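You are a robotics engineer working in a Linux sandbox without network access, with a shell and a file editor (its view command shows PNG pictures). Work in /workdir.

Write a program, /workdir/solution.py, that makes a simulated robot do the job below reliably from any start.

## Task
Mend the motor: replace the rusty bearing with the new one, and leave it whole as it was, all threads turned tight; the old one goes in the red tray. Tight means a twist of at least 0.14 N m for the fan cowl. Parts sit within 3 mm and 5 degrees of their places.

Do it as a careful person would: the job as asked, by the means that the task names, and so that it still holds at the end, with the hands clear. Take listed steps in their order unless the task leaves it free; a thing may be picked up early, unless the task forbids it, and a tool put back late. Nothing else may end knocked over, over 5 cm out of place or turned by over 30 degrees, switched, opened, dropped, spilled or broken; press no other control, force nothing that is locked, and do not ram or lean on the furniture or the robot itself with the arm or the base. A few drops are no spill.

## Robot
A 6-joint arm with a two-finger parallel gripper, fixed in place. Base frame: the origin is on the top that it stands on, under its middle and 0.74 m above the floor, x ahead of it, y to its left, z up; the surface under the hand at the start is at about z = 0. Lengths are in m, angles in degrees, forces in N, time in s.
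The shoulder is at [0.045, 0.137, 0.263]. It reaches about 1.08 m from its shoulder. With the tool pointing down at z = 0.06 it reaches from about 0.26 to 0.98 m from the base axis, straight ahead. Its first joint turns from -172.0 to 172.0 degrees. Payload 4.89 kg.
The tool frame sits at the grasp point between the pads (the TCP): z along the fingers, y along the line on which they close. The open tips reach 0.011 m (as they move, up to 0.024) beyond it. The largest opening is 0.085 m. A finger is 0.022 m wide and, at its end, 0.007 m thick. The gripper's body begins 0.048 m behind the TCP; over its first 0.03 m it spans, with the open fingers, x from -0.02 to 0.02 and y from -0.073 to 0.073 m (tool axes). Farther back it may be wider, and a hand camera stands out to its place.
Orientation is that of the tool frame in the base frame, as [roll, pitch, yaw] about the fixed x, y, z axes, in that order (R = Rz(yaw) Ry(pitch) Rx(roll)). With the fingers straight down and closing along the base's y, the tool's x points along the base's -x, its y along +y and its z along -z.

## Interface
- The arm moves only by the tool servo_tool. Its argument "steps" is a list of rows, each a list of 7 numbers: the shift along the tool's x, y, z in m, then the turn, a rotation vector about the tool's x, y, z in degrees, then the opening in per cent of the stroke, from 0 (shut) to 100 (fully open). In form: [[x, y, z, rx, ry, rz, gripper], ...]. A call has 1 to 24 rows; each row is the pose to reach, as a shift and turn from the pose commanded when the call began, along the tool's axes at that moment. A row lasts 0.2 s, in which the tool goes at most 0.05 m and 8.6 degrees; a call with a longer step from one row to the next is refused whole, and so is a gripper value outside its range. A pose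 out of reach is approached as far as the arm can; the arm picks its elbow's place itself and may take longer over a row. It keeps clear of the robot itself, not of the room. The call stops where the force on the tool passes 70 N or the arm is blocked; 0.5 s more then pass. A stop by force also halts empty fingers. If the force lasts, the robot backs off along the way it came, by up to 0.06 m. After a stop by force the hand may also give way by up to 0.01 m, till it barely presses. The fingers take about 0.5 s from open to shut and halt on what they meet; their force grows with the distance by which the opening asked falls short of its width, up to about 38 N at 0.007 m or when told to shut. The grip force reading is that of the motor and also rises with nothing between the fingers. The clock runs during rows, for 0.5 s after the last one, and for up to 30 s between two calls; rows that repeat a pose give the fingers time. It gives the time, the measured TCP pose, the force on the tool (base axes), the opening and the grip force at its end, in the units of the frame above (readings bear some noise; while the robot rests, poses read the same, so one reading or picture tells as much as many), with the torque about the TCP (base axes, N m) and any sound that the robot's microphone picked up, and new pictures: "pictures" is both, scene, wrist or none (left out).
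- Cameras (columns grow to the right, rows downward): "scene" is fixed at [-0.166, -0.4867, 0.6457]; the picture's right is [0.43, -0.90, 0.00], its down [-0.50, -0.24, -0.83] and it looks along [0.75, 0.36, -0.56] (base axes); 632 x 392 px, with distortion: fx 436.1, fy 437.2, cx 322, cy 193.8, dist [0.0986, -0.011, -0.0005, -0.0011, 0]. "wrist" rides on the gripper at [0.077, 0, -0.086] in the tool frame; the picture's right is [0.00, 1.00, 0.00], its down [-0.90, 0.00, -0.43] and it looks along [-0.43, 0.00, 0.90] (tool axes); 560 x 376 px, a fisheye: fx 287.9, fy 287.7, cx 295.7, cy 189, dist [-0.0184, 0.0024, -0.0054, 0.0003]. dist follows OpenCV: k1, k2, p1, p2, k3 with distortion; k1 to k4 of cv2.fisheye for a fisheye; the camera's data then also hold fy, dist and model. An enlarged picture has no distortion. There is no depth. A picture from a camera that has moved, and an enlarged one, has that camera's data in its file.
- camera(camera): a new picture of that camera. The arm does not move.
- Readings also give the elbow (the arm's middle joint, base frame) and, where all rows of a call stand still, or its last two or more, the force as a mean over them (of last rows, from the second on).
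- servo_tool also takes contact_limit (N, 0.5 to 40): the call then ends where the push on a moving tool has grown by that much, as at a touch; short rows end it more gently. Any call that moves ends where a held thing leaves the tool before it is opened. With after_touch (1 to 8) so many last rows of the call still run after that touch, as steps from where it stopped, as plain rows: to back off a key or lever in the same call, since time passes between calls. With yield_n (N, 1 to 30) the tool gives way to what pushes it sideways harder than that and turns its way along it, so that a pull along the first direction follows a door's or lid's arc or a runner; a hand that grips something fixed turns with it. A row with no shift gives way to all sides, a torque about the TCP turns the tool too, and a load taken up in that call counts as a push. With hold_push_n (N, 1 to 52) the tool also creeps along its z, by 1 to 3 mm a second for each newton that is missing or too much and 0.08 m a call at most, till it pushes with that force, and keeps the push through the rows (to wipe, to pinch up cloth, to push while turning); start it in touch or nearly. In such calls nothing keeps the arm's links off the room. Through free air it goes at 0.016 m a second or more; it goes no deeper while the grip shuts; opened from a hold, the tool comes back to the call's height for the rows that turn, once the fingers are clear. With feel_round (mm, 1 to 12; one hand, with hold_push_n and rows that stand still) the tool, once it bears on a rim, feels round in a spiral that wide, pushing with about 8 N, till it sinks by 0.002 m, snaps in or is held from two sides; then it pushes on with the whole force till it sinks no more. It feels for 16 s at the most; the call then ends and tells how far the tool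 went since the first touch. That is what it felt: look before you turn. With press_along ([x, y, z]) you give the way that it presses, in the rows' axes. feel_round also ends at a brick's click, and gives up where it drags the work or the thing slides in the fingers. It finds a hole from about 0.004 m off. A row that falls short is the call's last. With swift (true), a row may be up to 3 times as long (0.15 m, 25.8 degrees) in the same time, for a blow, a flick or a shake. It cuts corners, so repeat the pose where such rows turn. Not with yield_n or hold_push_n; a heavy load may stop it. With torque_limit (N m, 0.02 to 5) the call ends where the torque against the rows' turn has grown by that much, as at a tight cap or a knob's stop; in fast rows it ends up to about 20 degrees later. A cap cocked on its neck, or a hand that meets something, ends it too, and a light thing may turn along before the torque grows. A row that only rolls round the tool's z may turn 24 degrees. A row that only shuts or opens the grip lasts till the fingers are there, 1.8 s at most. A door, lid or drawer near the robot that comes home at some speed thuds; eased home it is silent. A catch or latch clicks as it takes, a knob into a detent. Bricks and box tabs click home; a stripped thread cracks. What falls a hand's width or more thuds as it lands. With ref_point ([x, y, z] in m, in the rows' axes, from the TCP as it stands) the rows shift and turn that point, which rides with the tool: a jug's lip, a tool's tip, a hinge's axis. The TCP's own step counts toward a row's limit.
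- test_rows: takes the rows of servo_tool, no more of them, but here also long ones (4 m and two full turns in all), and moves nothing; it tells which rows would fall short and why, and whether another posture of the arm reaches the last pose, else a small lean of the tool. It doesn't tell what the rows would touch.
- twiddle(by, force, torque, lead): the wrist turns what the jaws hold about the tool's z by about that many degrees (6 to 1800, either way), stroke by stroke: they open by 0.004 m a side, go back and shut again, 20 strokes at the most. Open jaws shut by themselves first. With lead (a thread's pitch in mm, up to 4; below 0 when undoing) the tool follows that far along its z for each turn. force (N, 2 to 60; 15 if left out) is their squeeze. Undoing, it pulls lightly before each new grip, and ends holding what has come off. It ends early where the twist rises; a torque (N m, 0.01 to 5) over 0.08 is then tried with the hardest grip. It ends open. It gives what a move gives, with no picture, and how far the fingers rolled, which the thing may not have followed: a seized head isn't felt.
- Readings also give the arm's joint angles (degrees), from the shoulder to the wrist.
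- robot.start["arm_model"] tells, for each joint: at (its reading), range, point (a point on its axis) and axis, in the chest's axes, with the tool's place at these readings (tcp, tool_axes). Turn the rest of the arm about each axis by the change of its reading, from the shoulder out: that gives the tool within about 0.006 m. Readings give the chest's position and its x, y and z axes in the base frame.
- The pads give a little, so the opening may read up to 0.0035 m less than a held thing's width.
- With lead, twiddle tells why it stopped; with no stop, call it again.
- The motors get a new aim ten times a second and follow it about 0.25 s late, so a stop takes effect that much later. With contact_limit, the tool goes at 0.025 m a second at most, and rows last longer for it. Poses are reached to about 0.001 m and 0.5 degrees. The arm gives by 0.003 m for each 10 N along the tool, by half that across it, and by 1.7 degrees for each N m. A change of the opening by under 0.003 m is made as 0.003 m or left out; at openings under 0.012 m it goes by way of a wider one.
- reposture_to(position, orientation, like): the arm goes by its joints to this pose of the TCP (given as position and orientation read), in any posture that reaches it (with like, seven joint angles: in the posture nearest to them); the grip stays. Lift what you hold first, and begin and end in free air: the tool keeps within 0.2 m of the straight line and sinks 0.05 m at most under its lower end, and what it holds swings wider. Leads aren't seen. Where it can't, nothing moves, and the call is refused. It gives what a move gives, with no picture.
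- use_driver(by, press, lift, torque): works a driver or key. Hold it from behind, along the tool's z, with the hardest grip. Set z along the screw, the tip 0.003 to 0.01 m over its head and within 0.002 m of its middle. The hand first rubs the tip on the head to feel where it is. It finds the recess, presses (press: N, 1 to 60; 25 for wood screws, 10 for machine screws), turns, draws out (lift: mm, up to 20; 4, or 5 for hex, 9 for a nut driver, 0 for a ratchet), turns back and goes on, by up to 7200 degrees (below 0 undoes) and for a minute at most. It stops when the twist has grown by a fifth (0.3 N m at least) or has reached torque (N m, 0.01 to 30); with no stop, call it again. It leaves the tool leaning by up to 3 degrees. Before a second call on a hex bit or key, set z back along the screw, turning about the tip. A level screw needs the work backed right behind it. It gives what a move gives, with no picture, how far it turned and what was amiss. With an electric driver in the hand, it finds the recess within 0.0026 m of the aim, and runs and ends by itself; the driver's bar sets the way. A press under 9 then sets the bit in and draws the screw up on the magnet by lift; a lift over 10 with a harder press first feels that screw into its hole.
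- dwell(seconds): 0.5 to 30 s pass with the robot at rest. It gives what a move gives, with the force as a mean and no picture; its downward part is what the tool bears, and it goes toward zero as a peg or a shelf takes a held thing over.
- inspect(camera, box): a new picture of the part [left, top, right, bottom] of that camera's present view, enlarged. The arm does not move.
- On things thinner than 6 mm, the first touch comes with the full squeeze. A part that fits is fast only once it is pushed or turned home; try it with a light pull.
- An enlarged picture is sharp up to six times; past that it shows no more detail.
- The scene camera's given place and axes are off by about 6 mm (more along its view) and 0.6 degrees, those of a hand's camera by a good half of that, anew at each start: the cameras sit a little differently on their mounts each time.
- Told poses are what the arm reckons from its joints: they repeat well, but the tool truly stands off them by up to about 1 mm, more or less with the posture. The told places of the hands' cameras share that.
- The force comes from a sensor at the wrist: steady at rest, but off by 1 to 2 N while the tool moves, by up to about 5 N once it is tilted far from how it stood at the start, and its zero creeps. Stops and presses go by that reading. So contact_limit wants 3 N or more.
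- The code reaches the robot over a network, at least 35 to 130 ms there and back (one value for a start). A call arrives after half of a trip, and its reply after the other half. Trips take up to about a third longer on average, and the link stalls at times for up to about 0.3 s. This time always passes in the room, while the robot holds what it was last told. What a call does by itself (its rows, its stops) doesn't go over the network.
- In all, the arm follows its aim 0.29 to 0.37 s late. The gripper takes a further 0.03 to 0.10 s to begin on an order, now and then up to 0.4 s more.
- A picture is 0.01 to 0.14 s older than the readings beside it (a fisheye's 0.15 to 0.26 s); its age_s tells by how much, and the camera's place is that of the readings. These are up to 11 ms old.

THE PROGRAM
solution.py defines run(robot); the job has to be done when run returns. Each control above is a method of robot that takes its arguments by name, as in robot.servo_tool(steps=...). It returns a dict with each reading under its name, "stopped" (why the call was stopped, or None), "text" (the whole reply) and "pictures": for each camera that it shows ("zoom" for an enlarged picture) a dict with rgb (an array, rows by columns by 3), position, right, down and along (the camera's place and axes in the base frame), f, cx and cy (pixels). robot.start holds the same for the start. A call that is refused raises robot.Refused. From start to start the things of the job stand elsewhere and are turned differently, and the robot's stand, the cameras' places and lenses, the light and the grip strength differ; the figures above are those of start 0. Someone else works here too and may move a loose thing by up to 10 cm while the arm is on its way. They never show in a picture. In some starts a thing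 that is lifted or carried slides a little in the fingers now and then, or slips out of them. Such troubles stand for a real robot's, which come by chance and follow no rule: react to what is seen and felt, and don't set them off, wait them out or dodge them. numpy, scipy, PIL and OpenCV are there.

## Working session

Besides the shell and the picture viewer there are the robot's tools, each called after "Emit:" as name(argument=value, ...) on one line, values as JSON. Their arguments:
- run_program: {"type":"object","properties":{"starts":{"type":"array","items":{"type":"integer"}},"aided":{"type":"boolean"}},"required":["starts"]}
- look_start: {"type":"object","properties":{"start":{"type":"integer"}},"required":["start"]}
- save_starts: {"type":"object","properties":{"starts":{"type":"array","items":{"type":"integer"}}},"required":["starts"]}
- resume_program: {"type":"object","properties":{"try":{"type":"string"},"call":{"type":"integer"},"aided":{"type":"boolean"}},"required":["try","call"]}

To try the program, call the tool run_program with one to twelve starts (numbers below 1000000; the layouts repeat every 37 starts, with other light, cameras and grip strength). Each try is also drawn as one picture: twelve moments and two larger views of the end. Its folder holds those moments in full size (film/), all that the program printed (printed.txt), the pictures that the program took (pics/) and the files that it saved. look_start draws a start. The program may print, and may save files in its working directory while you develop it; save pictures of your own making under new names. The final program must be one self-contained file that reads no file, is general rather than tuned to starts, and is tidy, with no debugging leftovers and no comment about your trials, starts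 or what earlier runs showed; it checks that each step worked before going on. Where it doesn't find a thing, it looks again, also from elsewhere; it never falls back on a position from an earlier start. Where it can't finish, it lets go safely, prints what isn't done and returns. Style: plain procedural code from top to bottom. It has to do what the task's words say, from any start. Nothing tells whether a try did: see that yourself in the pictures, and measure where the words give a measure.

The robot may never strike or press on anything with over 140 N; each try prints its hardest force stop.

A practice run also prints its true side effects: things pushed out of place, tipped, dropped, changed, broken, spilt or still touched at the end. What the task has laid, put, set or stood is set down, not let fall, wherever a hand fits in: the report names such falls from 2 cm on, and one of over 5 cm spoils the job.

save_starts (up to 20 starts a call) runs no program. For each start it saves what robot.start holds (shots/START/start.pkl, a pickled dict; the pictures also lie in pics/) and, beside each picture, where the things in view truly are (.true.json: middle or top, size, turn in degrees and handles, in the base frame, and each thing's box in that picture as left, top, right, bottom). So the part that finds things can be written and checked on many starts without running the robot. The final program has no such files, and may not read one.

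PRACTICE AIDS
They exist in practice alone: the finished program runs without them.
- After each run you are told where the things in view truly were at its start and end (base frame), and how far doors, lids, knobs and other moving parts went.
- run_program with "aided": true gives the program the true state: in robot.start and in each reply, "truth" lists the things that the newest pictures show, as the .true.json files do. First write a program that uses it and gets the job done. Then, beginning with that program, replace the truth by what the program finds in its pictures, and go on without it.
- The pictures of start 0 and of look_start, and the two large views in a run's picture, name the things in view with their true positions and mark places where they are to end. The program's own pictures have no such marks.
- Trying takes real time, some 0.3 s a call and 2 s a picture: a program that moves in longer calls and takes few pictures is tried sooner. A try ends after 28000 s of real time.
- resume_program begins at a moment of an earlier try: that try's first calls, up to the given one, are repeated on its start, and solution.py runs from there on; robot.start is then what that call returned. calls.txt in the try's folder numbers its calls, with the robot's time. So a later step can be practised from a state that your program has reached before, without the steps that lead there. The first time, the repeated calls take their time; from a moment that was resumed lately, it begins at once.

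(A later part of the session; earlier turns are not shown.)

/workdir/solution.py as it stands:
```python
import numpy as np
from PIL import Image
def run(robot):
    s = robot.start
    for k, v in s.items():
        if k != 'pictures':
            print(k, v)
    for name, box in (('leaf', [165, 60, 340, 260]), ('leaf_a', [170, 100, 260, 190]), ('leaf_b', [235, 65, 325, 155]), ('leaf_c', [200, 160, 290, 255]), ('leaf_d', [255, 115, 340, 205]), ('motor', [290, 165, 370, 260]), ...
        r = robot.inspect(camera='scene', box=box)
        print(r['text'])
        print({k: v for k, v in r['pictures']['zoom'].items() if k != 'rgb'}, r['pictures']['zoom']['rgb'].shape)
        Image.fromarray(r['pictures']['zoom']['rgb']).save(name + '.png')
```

View /workdir/pics/leaf4.png

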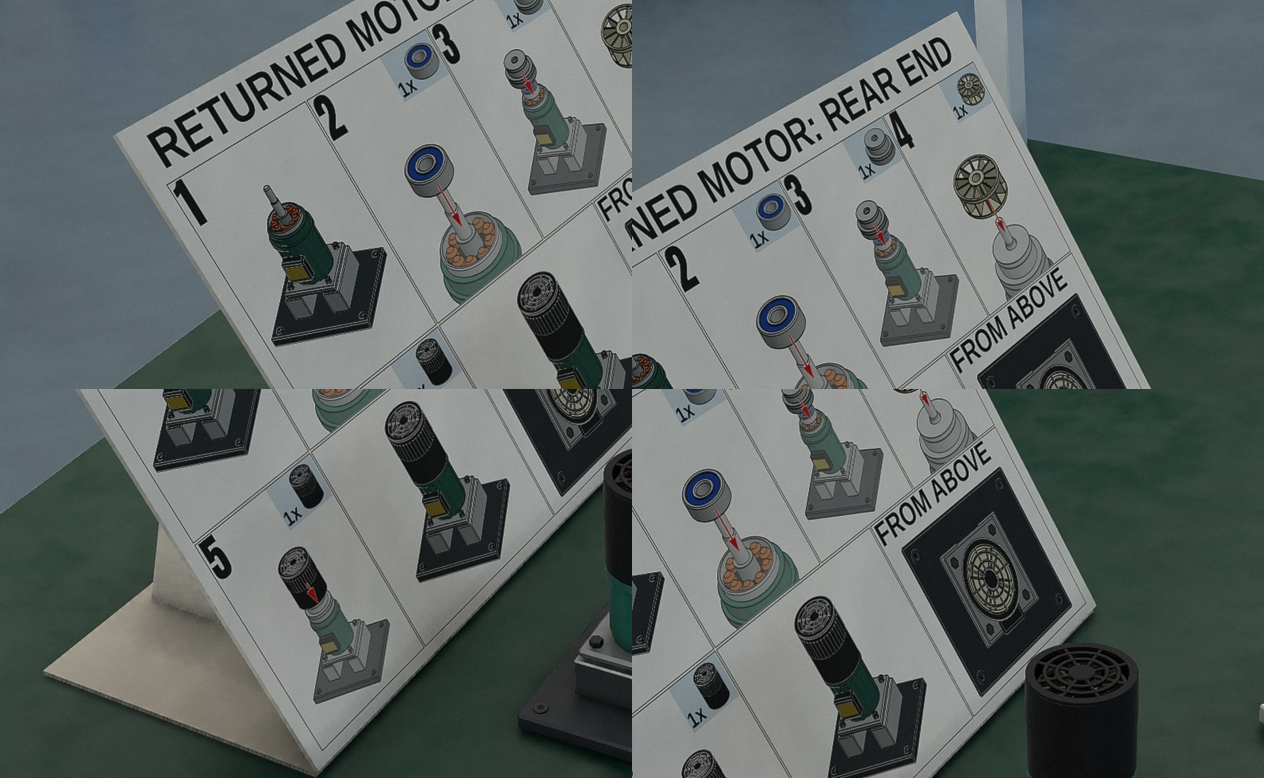

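View /workdir/pics/scenes0.png

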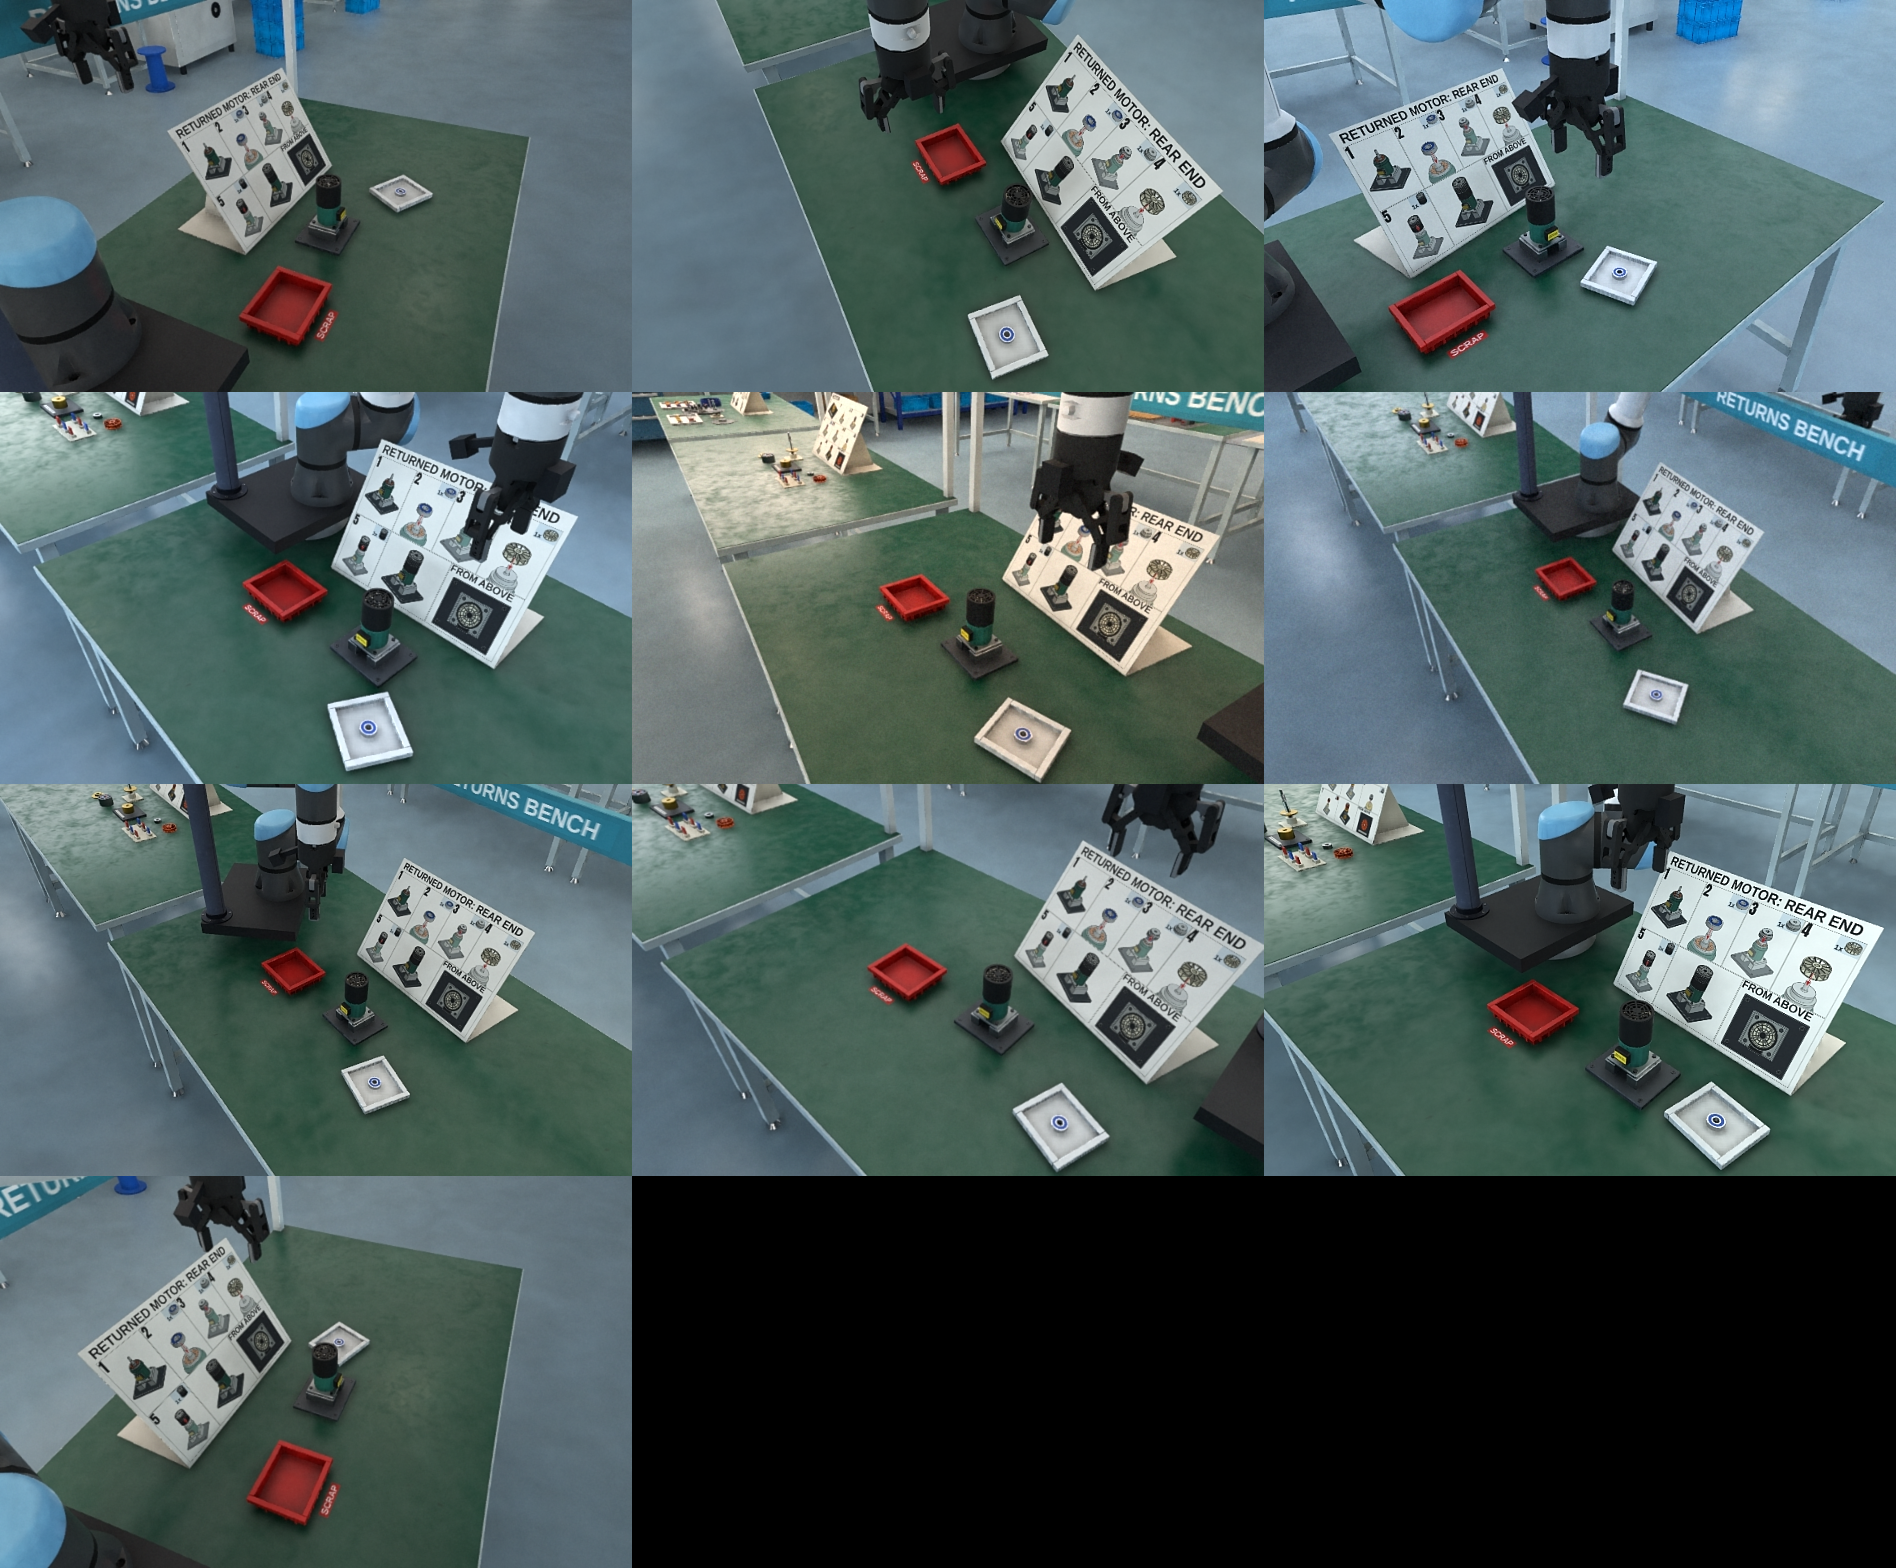

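View /workdir/pics/scenes1.png

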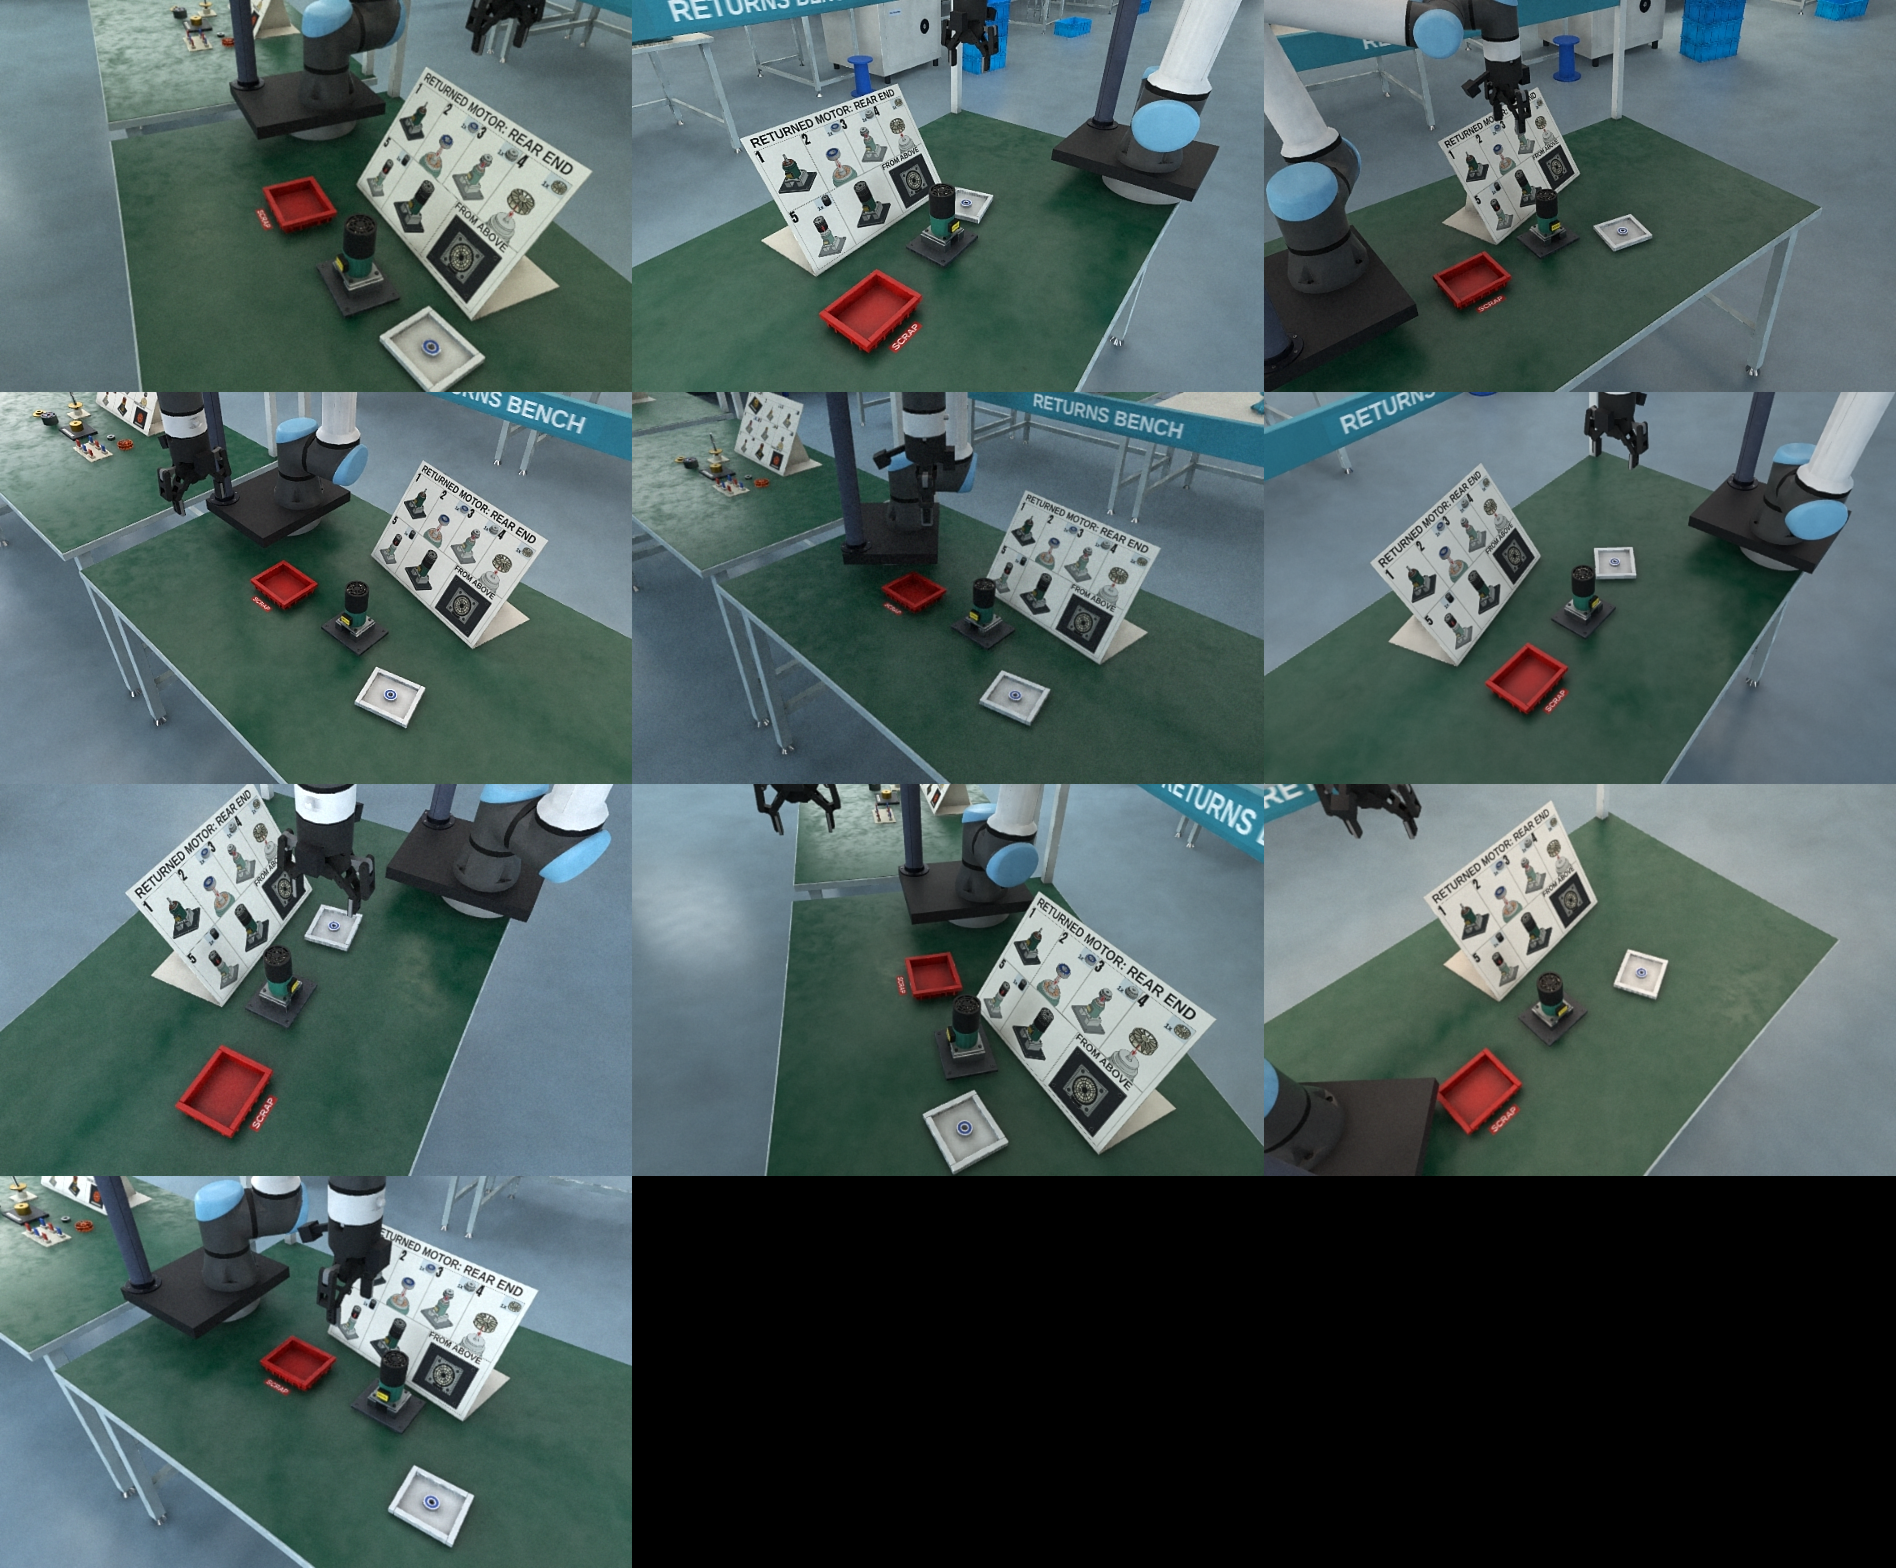

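```bash
cd /workdir; python3 -c "
import pickle,json,numpy as np
for i in range(20):
    s=pickle.load(open(f'shots/{i}/start.pkl','rb'))
    th={}
    for c in ('scene','wrist'):
        for t in json.load(open(f'shots/{i}/pics/000_{c}.true.json'))['things']:
            th[t['name']]=t
    m=np.array(th['fan cowl']['centre'][:2]); a=np.radians(th['fan cowl']['yaw'])
    R=np.array([[np.cos(a),np.sin(a)],[-np.sin(a),np.cos(a)]])
    out=f'{i:2d} m={m} r={np.hypot(*m):.2f} yaw={np.degrees(a):.0f} base={(R@-m).round(2)}'
    for n in ('new bearing','leaflet'):
        if n in th: out+=f' {n}={(R@(np.array(th[n][\"centre\"][:2])-m)).round(3)} {(th[n][\"yaw\"]-np.degrees(a)+180)%360-180:.0f}'
    p=s['pictures']['scene']; w=s['pictures']['wrist']
    out+=f' cam={(R@(p[\"position\"][:2]-m)).round(2)} f={p[\"f\"]}'
    print(out)
print(s['pictures']['wrist'].keys())
"; pip list 2>/dev/null | head -40
```

```text
 0 m=[ 0.55  -0.165] r=0.57 yaw=0 base=[-0.55  0.16] new bearing=[ 0.218 -0.108] -32 leaflet=[0.069 0.219] -2 cam=[-0.72 -0.32] f=436.1
 1 m=[ 0.55  -0.215] r=0.59 yaw=0 base=[-0.55  0.22] new bearing=[ 0.187 -0.126] -7 leaflet=[-0.01   0.188] -5 cam=[ 0.37 -0.32] f=447.2
 2 m=[ 0.55  -0.115] r=0.56 yaw=0 base=[-0.55  0.12] new bearing=[ 0.063 -0.16 ] 21 cam=[-0.48 -0.68] f=519.3
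 3 m=[ 0.45  -0.215] r=0.50 yaw=0 base=[-0.45  0.22] new bearing=[ 0.114 -0.13 ] -28 leaflet=[-0.041  0.222] 4 cam=[ 0.42 -0.51] f=510.6
 4 m=[ 0.266 -0.601] r=0.66 yaw=90 base=[0.6  0.27] new bearing=[ 0.216 -0.063] 21 leaflet=[0.002 0.31 ] -3 cam=[ 0.56 -0.43] f=434.4
 5 m=[ 0.5   -0.215] r=0.54 yaw=0 base=[-0.5   0.22] new bearing=[ 0.225 -0.06 ] 36 cam=[ 0.78 -0.61] f=520.3
 6 m=[ 0.343 -0.435] r=0.55 yaw=-45 base=[-0.55  0.07] new bearing=[ 0.18  -0.089] -13 leaflet=[0.007 0.267] -1 cam=[ 0.69 -0.61] f=520.3
 7 m=[ 0.165 -0.6  ] r=0.62 yaw=90 base=[0.6  0.17] new bearing=[ 0.229 -0.103] -17 leaflet=[0.124 0.233] -17 cam=[ 0.4  -0.54] f=464.8
 8 m=[ 0.45  -0.215] r=0.50 yaw=0 base=[-0.45  0.22] new bearing=[0.166 0.008] -9 leaflet=[0.015 0.254] -3 cam=[ 0.4  -0.52] f=520.3
 9 m=[ 0.6   -0.165] r=0.62 yaw=0 base=[-0.6   0.16] new bearing=[0.17  0.029] -22 leaflet=[-0.066  0.264] -4 cam=[-0.59 -0.24] f=419.3
10 m=[ 0.6   -0.165] r=0.62 yaw=0 base=[-0.6   0.16] new bearing=[0.173 0.046] 12 leaflet=[-0.065  0.232] 2 cam=[ 0.54 -0.29] f=478.7
11 m=[ 0.55  -0.285] r=0.62 yaw=-180 base=[ 0.55 -0.29] new bearing=[0.154 0.043] 14 leaflet=[-0.027  0.234] -1 cam=[-0.59 -0.46] f=422.5
12 m=[ 0.55  -0.115] r=0.56 yaw=0 base=[-0.55  0.12] new bearing=[ 0.168 -0.11 ] -12 leaflet=[0.048 0.226] 19 cam=[-0.62 -0.9 ] f=520.3
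13 m=[ 0.5   -0.215] r=0.54 yaw=0 base=[-0.5   0.22] new bearing=[ 0.192 -0.09 ] 17 cam=[ 0.59 -0.68] f=520.3
14 m=[ 0.272 -0.435] r=0.51 yaw=-45 base=[-0.5   0.12] new bearing=[ 0.215 -0.132] 14 cam=[ 0.69 -0.81] f=520.3
15 m=[ 0.55  -0.285] r=0.62 yaw=-180 base=[ 0.55 -0.29] new bearing=[0.204 0.045] 38 cam=[-0.72 -0.56] f=520.3
16 m=[ 0.55  -0.285] r=0.62 yaw=-180 base=[ 0.55 -0.29] new bearing=[ 0.24  -0.007] 7 leaflet=[0.126 0.2  ] 1 cam=[-0.49 -0.36] f=462.5
17 m=[ 0.55  -0.165] r=0.57 yaw=0 base=[-0.55  0.16] new bearing=[ 0.178 -0.044] 16 cam=[ 0.59 -0.17] f=442.8
18 m=[ 0.343 -0.435] r=0.55 yaw=-45 base=[-0.55  0.07] new bearing=[ 0.24  -0.076] 23 leaflet=[0.13  0.246] 8 cam=[-0.33 -0.42] f=435.6
19 m=[ 0.6   -0.065] r=0.60 yaw=0 base=[-0.6   0.06] new bearing=[ 0.188 -0.164] 4 leaflet=[-0.041  0.186] -9 cam=[ 0.3  -0.63] f=453.6
dict_keys(['position', 'right', 'down', 'along', 'f', 'cx', 'cy', 'fy', 'dist', 'model', 'age_s', 'rgb'])
```

```bash
mkdir -p /workdir/dev; cd /workdir/dev; cat > lib.py <<'EOF'
import numpy as np, cv2, pickle
from scipy.spatial.transform import Rotation as Rot
from PIL import Image
np.set_printoptions(precision=4, suppress=True, linewidth=200)
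S = {}
def init(robot):
    S['robot'] = robot; S['r'] = robot.start; S['n'] = 0
    S['grip'] = 100
def pos(): return np.array(S['r']['position'])
def rot(): return Rot.from_euler('xyz', S['r']['orientation'], degrees=True)
def down(yaw): return Rot.from_euler('xyz', [180, 0, 180 + yaw], degrees=True)
def show(tag, r):
    t = r['text']
    extra = [l for l in t.split('\n') if not l.startswith(('time_s', 'position', 'orientation', 'wrist_force', 'moment', 'grip_width', 'grasp_force', 'joint angles', 'elbow', 'chest'))]
    print(f"[{tag}] t={r.get('time_s')} p={r.get('position')} o={r.get('orientation')} F={r.get('wrist_force')} M={r.get('moment')} w={r.get('grip_width')} gf={r.get('grasp_force')} j6={r.get('joint angles',[0])[-1]} stop={r['stopped']} {extra}")
def call(name, tag='', **kw):
    r = getattr(S['robot'], name)(**kw)
    if 'position' in r: S['r'] = r
    show(tag or name, r)
    return r
def servo(rows, tag='', **kw):
    S['grip'] = rows[-1][6]
    return call('servo_tool', tag, steps=[[float(v) for v in row] for row in rows], **kw)
def move(p, R=None, grip=None, step=0.04, tag='move', **kw):
    p = np.array(p, float)
    R = rot() if R is None else R
    grip = S['grip'] if grip is None else grip
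    while True:
        d = rot().inv().apply(p - pos())
        w = np.degrees((rot().inv() * R).as_rotvec())
        n = int(max(1, np.ceil(np.linalg.norm(d) / step), np.ceil(np.linalg.norm(w) / 8)))
        k = min(n, 24)
        r = servo([[*(d * i / n), *(w * i / n), grip] for i in range(1, k + 1)], tag, **kw)
        if n <= 24 or r['stopped']: return r
def grip(g, tag='grip', **kw):
    return servo([[0, 0, 0, 0, 0, 0, g]] * 2, tag, **kw)
def snap(name, cam='wrist', box=None):
    r = S['robot'].camera(camera=cam) if box is None else S['robot'].inspect(camera=cam, box=[int(b) for b in box])
    pic = list(r['pictures'].values())[0]
    Image.fromarray(pic['rgb']).save(name + '.png')
    pickle.dump(dict(pic, tcp=pos(), ori=S['r']['orientation'], truth=r.get('truth')), open(name + '.pkl', 'wb'))
    if r.get('truth'):
        print('   truth', name, [(t['name'], t.get('centre', t.get('top')), t['size'], t['yaw'], t.get('tilt'), t.get('foot_top_z')) for t in r['truth'] if t['name'] not in ('leaflet', 'red tray', 'white spares tray')])
    return pic
def project(pic, P):
    d = np.atleast_2d(P) - pic['position']
    c = np.stack([d @ pic['right'], d @ pic['down'], d @ pic['along']], -1)
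    K = np.array([[pic['f'], 0, pic['cx']], [0, pic.get('fy', pic['f']), pic['cy']], [0, 0, 1]])
    if pic.get('model') == 'fisheye':
        return cv2.fisheye.projectPoints(c[None], np.zeros(3), np.zeros(3), K, np.array(pic['dist'], float))[0].reshape(-1, 2)
    return cv2.projectPoints(c, np.zeros(3), np.zeros(3), K, np.array(pic.get('dist', [0] * 5), float))[0].reshape(-1, 2)
def zoom_scene(name, P, half=45):
    u, v = project(S['scene'], np.array(P, float))[0]
    return snap(name, 'scene', [max(0, u - half), max(0, v - half * .62), min(632, u + half), min(392, v + half * .62)])
EOF
cat > build.sh <<'EOF'
#!/bin/bash
cat /workdir/dev/lib.py /workdir/dev/$1 > /workdir/solution.py
EOF
chmod +x build.sh
cat > e1.py <<'EOF'
def run(robot):
    init(robot)
    S['scene'] = robot.start['pictures']['scene']
    m = np.array([0.55, -0.165])
    move([*m, 0.30], down(0))
    snap('a_high')
    move([*m, 0.18], down(0))
    snap('a_low')
    snap('a_lowz', 'wrist', [200, 130, 400, 290])
    move([*m, 0.125], down(0), contact_limit=8)
    snap('a_at')
    grip(0)
    snap('a_grip')
    zoom_scene('a_s', [*m, 0.13], 60)
    call('twiddle', by=-360, lead=-2, force=30, torque=0.6)
    snap('b')
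    zoom_scene('b_s', [*m, 0.13], 60)
EOF
./build.sh e1.py
```

```text
(no output)
```

Emit:
run_program(starts=[0], aided=true)

```text
start 0: the program ran to its end; ended at 48 s after 13 calls; force stops 0; side effects: none; picture: runs/003_start0/film.png
truly, at the start (base frame, m): new bearing middle [0.768, -0.273, 0.009], turned -32.0 degrees; motor fan middle [0.55, -0.165, 0.129], turned 0.0 degrees; fan cowl middle [0.55, -0.165, 0.116], turned 0.0 degrees; red tray top [0.31, -0.19, 0.004], turned 0.0 degrees; leaflet middle [0.619, 0.054, 0.133], turned -2.0 degrees
truly, at the end (base frame, m): new bearing middle [0.768, -0.273, 0.009], turned -32.0 degrees; motor fan middle [0.55, -0.165, 0.129], turned 0.0 degrees; fan cowl middle [0.55, -0.165, 0.118], turned 0.0 degrees; red tray top [0.31, -0.19, 0.004], turned 0.0 degrees; leaflet middle [0.619, 0.054, 0.133], turned -2.0 degrees; red tray middle [0.31, -0.19, 0.015], turned 0.0 degrees; white spares tray middle [0.768, -0.273, 0.007], turned -32.0 degrees
0.03, 0.03, 0.009], -32.0, 0, [0.004, 0.013]), ('motor fan', [0.55, -0.165, 0.129], [0.046, 0.046, 0.014], 0.0, 0, [0.122, 0.136]), ('fan cowl', [0.55, -0.165, 0.116], [0.056, 0.056, 0.056], 0.0, 0, [0.088, 0.144])]
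   truth a_lowz [('new bearing', [0.768, -0.273, 0.009], [0.03, 0.03, 0.009], -32.0, 0, [0.004, 0.013]), ('motor fan', [0.55, -0.165, 0.129], [0.046, 0.046, 0.014], 0.0, 0, [0.122, 0.136]), ('fan cowl', [0.55, -0.165, 0.116], [0.056, 0.056, 0.056], 0.0, 0, [0.088, 0.144])]
[move] t=7.7 p=[0.5507, -0.165, 0.1245] o=[180.0, 0.0, 180.0] F=[0.2, 0.2, 0.6] M=[-0.05, 0.04, 0.01] w=0.0853 gf=0.1 j6=-33.6 stop=None ["joints allow a turn about the tool's z of: [200.0, -140.0]"]
   truth a_at [('new bearing', [0.768, -0.273, 0.009], [0.03, 0.03, 0.009], -32.0, 0, [0.004, 0.013]), ('motor fan', [0.55, -0.165, 0.129], [0.046, 0.046, 0.014], 0.0, 0, [0.122, 0.136]), ('fan cowl', [0.55, -0.165, 0.116], [0.056, 0.056, 0.056], 0.0, 0, [0.088, 0.144])]
[grip] t=9.4 p=[0.5508, -0.165, 0.125] o=[180.0, 0.0, 180.0] F=[-0.2, -0.1, 0.9] M=[-0.01, -0.03, 0.02] w=0.0562 gf=37.3 j6=-33.6 stop=None ['mean force: [-0.04, 0.0, 0.84]', "joints allow a turn about the tool's z of: [200.0, -140.0]"]
   truth a_grip [('new bearing', [0.768, -0.273, 0.009], [0.03, 0.03, 0.009], -32.0, 0, [0.004, 0.013]), ('motor fan', [0.55, -0.165, 0.129], [0.046, 0.046, 0.014], 0.0, 0, [0.122, 0.136]), ('fan cowl', [0.55, -0.165, 0.116], [0.056, 0.056, 0.056], 0.0, 0, [0.088, 0.144])]
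   truth a_s [('new bearing', [0.768, -0.273, 0.009], [0.03, 0.03, 0.009], -32.0, 0, [0.004, 0.013]), ('motor fan', [0.55, -0.165, 0.129], [0.046, 0.046, 0.014], 0.0, 0, [0.122, 0.136]), ('fan cowl', [0.55, -0.165, 0.116], [0.056, 0.056, 0.056], 0.0, 0, [0.088, 0.144])]
[twiddle] t=47.4 p=[0.5499, -0.1651, 0.1261] o=[-180.0, 0.4, -180.0] F=[0.0, 0.0, -0.1] M=[-0.02, 0.0, 0.0] w=0.0698 gf=0.0 j6=-33.8 stop=None ['mean force: [0.07, 0.04, 0.02]', 'fingers rolled: -360.0', 'strokes: 4']
   truth b [('new bearing', [0.768, -0.273, 0.009], [0.03, 0.03, 0.009], -32.0, 0, [0.004, 0.013]), ('motor fan', [0.55, -0.165, 0.129], [0.046, 0.046, 0.014], 0.0, 0, [0.122, 0.136]), ('fan cowl', [0.55, -0.165, 0.118], [0.056, 0.056, 0.056], 0.0, 0, [0.09, 0.146])]
   truth b_s [('new bearing', [0.768, -0.273, 0.009], [0.03, 0.03, 0.009], -32.0, 0, [0.004, 0.013]), ('motor fan', [0.55, -0.165, 0.129], [0.046, 0.046, 0.014], 0.0, 0, [0.122, 0.136]), ('fan cowl', [0.55, -0.165, 0.118], [0.056, 0.056, 0.056], 0.0, 0, [0.09, 0.146])]
```

```bash
cd /workdir; cat > dev/mont.py <<'EOF'
import sys
from PIL import Image, ImageDraw
out, cols, *files = sys.argv[1:]
cols=int(cols)
ims=[Image.open(f).convert('RGB') for f in files]
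W=max(i.size[0] for i in ims); H=max(i.size[1] for i in ims)
o=Image.new('RGB',(W*cols,H*((len(ims)+cols-1)//cols)))
for k,(m,f) in enumerate(zip(ims,files)):
    o.paste(m,((k%cols)*W,(k//cols)*H)); ImageDraw.Draw(o).text(((k%cols)*W+3,(k//cols)*H+3),f.split('/')[-1],fill=(255,255,0))
o.save(out)
EOF
cd runs/003_start0; grep -v truth printed.txt | head -4; python3 ../../dev/mont.py ../../pics/m.png 3 a_high.png a_low.png a_lowz.png a_grip.png a_s.png b_s.png
```

```text
[move] t=2.7 p=[0.5496, -0.1656, 0.3002] o=[179.9, -0.1, 180.0] F=[-0.1, 0.5, -0.2] M=[-0.09, -0.03, 0.01] w=0.0853 gf=0.0 j6=-33.7 stop=None ["joints allow a turn about the tool's z of: [200.0, -140.0]"]
[move] t=4.4 p=[0.5502, -0.1644, 0.1805] o=[180.0, 0.0, 180.0] F=[0.2, 0.0, 0.3] M=[0.0, 0.03, 0.02] w=0.0853 gf=0.1 j6=-33.5 stop=None ["joints allow a turn about the tool's z of: [200.0, -140.0]"]
[move] t=7.7 p=[0.5507, -0.165, 0.1245] o=[180.0, 0.0, 180.0] F=[0.2, 0.2, 0.6] M=[-0.05, 0.04, 0.01] w=0.0853 gf=0.1 j6=-33.6 stop=None ["joints allow a turn about the tool's z of: [200.0, -140.0]"]
[grip] t=9.4 p=[0.5508, -0.165, 0.125] o=[180.0, 0.0, 180.0] F=[-0.2, -0.1, 0.9] M=[-0.01, -0.03, 0.02] w=0.0562 gf=37.3 j6=-33.6 stop=None ['mean force: [-0.04, 0.0, 0.84]', "joints allow a turn about the tool's z of: [200.0, -140.0]"]
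```

View /workdir/pics/m.png

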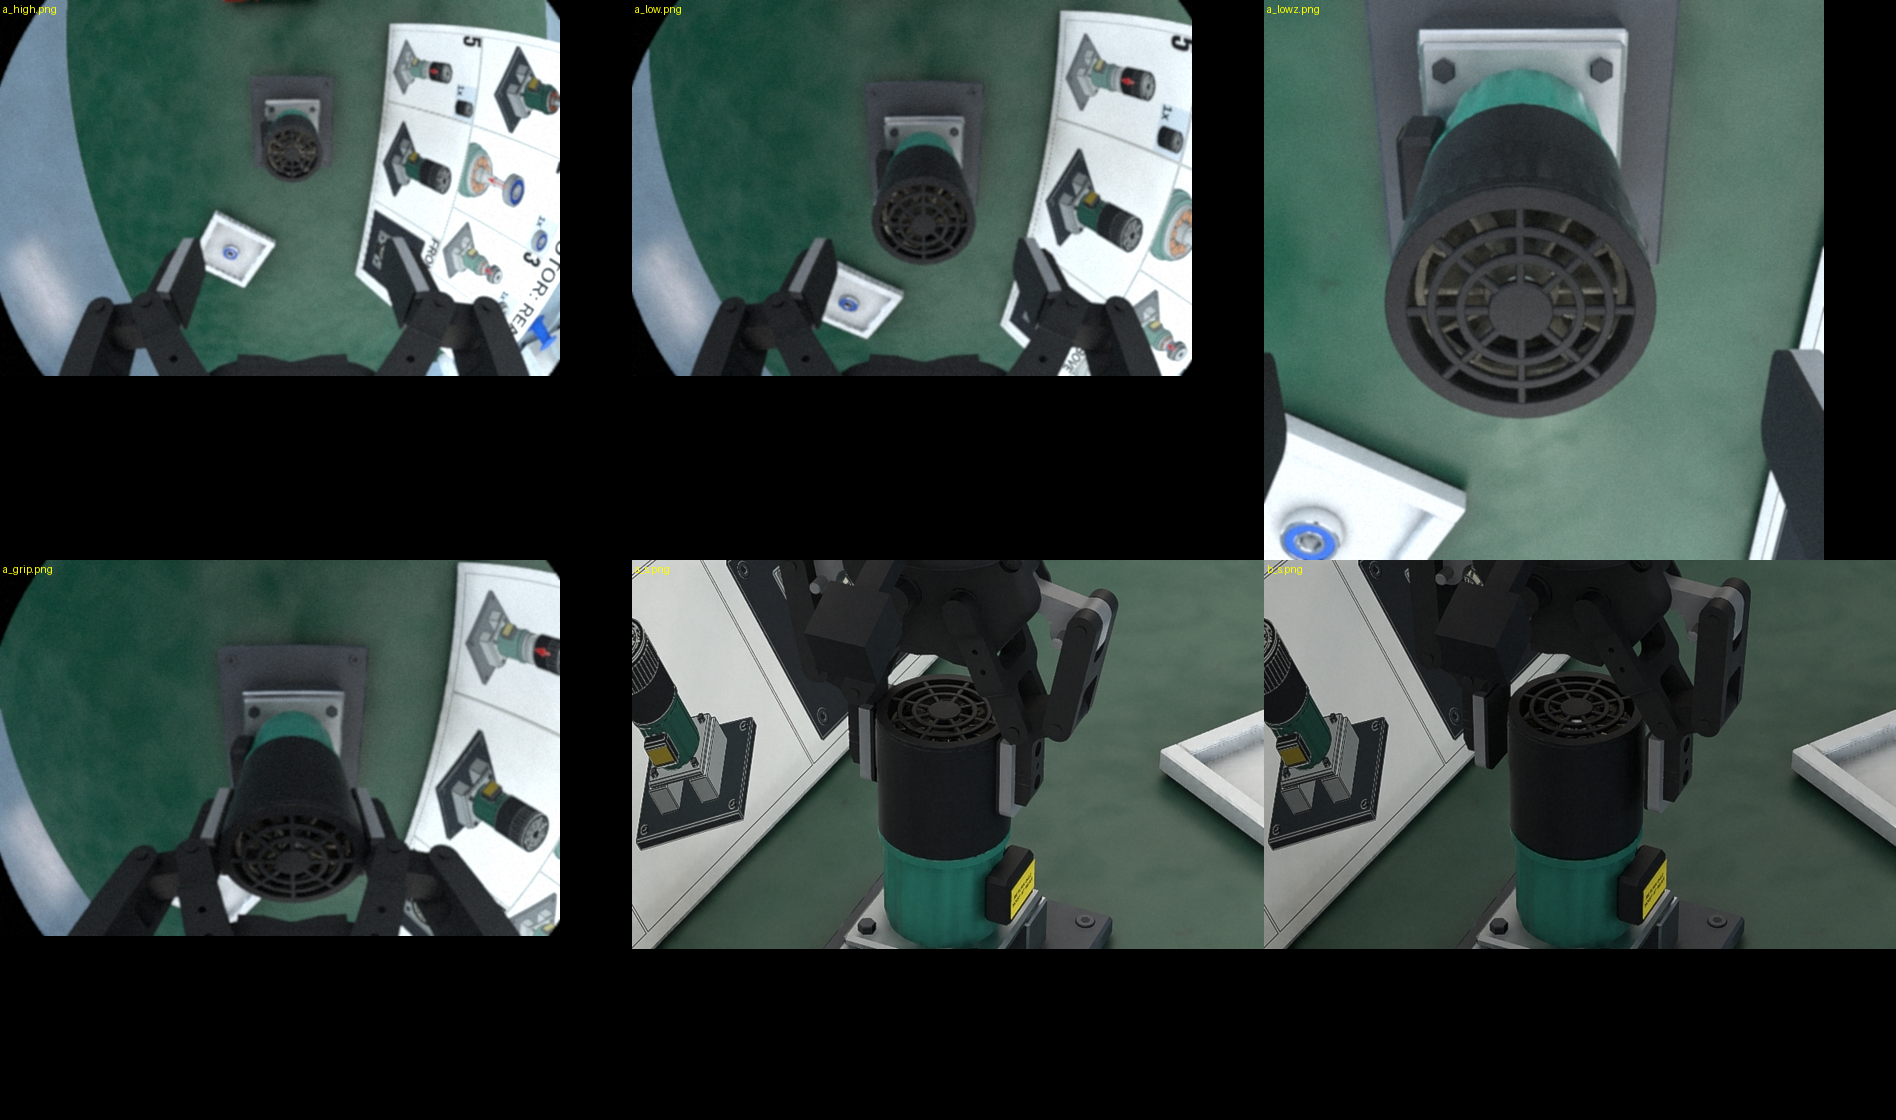

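```bash
cd /workdir/dev; cat > e2.py <<'EOF'
def run(robot):
    init(robot)
    S['scene'] = robot.camera(camera='scene')['pictures']['scene']
    m = np.array([0.55, -0.165])
    r = call('twiddle', by=-1440, lead=-2, force=30, torque=0.6)
    print(r['text'])
    print({k: v for k, v in r.items() if k not in ('pictures', 'text', 'truth')})
    snap('b')
    zoom_scene('b_s', [*m, 0.13], 60)
    if r['grip_width'] > 0.06: return
    S['grip'] = 0
    move(pos() + [0, 0, 0.07], contact_limit=10)
    zoom_scene('c_s', [*m, 0.13], 45)
    snap('c')
EOF
./build.sh e2.py
```

```text
(no output)
```

Emit:
resume_program(try="003_start0", call=11, aided=true)

```text
start 0: the program ran to its end; ended at 89 s after 7 calls; force stops 0; side effects: rm cowl is still touched; picture: runs/004_start0/film.png
truly, at the start (base frame, m): new bearing middle [0.768, -0.273, 0.009], turned -32.0 degrees; motor fan middle [0.55, -0.165, 0.129], turned 0.0 degrees; fan cowl middle [0.55, -0.165, 0.116], turned 0.0 degrees; red tray top [0.31, -0.19, 0.004], turned 0.0 degrees; leaflet middle [0.619, 0.054, 0.133], turned -2.0 degrees
truly, at the end (base frame, m): new bearing middle [0.768, -0.273, 0.009], turned -32.0 degrees; rear end shield middle [0.55, -0.165, 0.108], turned 0.0 degrees; motor fan middle [0.55, -0.165, 0.129], turned 0.0 degrees; fan cowl middle [0.549, -0.165, 0.195], turned 120.0 degrees; red tray top [0.31, -0.19, 0.004], turned 0.0 degrees; leaflet middle [0.619, 0.054, 0.133], turned -2.0 degrees; red tray middle [0.31, -0.19, 0.015], turned 0.0 degrees; white spares tray middle [0.768, -0.273, 0.007], turned -32.0 degrees
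s: 4', 'stopped: it has come off its thread and is still held']
time_s: 85.2
position: [0.549, -0.1647, 0.133]
orientation: [-179.5, -0.1, -60.1]
wrist_force: [-0.1, 0.1, -0.6]
moment: [-0.02, -0.02, 0.0]
grip_width: 0.0562
grasp_force: 38.3
joint angles: [-33.9, 18.5, 0.0, 119.6, 138.3, 89.6, -153.8]
elbow: [0.1761, -0.0688, 0.666]
chest position: [0.0, 0.0, 0.2631]
chest axes: [[1.0, 0.0, 0.0], [0.0, 1.0, 0.0], [0.0, 0.0, 1.0]]
fingers rolled: -480.0
strokes: 4
stopped: it has come off its thread and is still held
{'stopped': 'it has come off its thread and is still held', 'time_s': 85.2, 'position': [0.549, -0.1647, 0.133], 'orientation': [-179.5, -0.1, -60.1], 'wrist_force': [-0.1, 0.1, -0.6], 'moment': [-0.02, -0.02, 0.0], 'grip_width': 0.0562, 'grasp_force': 38.3, 'joint angles': [-33.9, 18.5, 0.0, 119.6, 138.3, 89.6, -153.8], 'elbow': [0.1761, -0.0688, 0.666], 'chest position': [0.0, 0.0, 0.2631], 'chest axes': [[1.0, 0.0, 0.0], [0.0, 1.0, 0.0], [0.0, 0.0, 1.0]], 'fingers rolled': -480.0, 'strokes': 4}
   truth b [('new bearing', [0.768, -0.273, 0.009], [0.03, 0.03, 0.009], -32.0, 0, [0.004, 0.013]), ('motor fan', [0.55, -0.165, 0.129], [0.046, 0.046, 0.014], 0.0, 0, [0.122, 0.136]), ('fan cowl', [0.549, -0.165, 0.124], [0.056, 0.056, 0.056], 120.0, 1, [0.096, 0.153])]
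   truth b_s [('new bearing', [0.768, -0.273, 0.009], [0.03, 0.03, 0.009], -32.0, 0, [0.004, 0.013]), ('motor fan', [0.55, -0.165, 0.129], [0.046, 0.046, 0.014], 0.0, 0, [0.122, 0.136]), ('fan cowl', [0.549, -0.165, 0.124], [0.056, 0.056, 0.056], 120.0, 1, [0.096, 0.153])]
[move] t=89.0 p=[0.549, -0.1645, 0.2032] o=[-179.5, -0.1, -60.1] F=[0.0, 0.2, -0.4] M=[-0.02, 0.01, 0.01] w=0.0562 gf=37.8 j6=-153.8 stop=None ["joints allow a turn about the tool's z of: [320.0, -20.0]"]
   truth c_s [('new bearing', [0.768, -0.273, 0.009], [0.03, 0.03, 0.009], -32.0, 0, [0.004, 0.013]), ('rear end shield', [0.55, -0.165, 0.108], [0.05, 0.05, 0.023], 0.0, 0, [0.096, 0.119]), ('motor fan', [0.55, -0.165, 0.129], [0.046, 0.046, 0.014], 0.0, 0, [0.122, 0.136]), ('fan cowl', [0.549, -0.165, 0.195], [0.056, 0.056, 0.056], 120.0, 1, [0.166, 0.223])]
   truth c [('new bearing', [0.768, -0.273, 0.009], [0.03, 0.03, 0.009], -32.0, 0, [0.004, 0.013]), ('rear end shield', [0.55, -0.165, 0.108], [0.05, 0.05, 0.023], 0.0, 0, [0.096, 0.119]), ('motor fan', [0.55, -0.165, 0.129], [0.046, 0.046, 0.014], 0.0, 0, [0.122, 0.136]), ('fan cowl', [0.549, -0.165, 0.195], [0.056, 0.056, 0.056], 120.0, 1, [0.166, 0.223])]
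```

```bash
cd /workdir; ls runs runs/004_start0; cat runs/004_start0/calls.txt; cd runs/004_start0; python3 ../../dev/mont.py ../../pics/m.png 2 b_s.png c_s.png c.png
```

```text
runs:
002_start0
003_start0
004_start0

runs/004_start0:
b.pkl
b.png
b_s.pkl
b_s.png
c.pkl
c.png
c_s.pkl
c_s.png
calls.txt
film
film.png
pics
printed.txt
solution.py
1 2.7 s servo_tool
2 2.7 s camera
3 4.4 s servo_tool
4 4.4 s camera
5 4.6 s inspect
6 7.7 s servo_tool
7 7.8 s camera
8 9.4 s servo_tool
9 9.4 s camera
10 9.6 s inspect
11 47.4 s twiddle
12 47.4 s camera
13 85.2 s twiddle
14 85.2 s camera
15 85.4 s inspect
16 89.0 s servo_tool
17 89.1 s inspect
18 89.3 s camera
```

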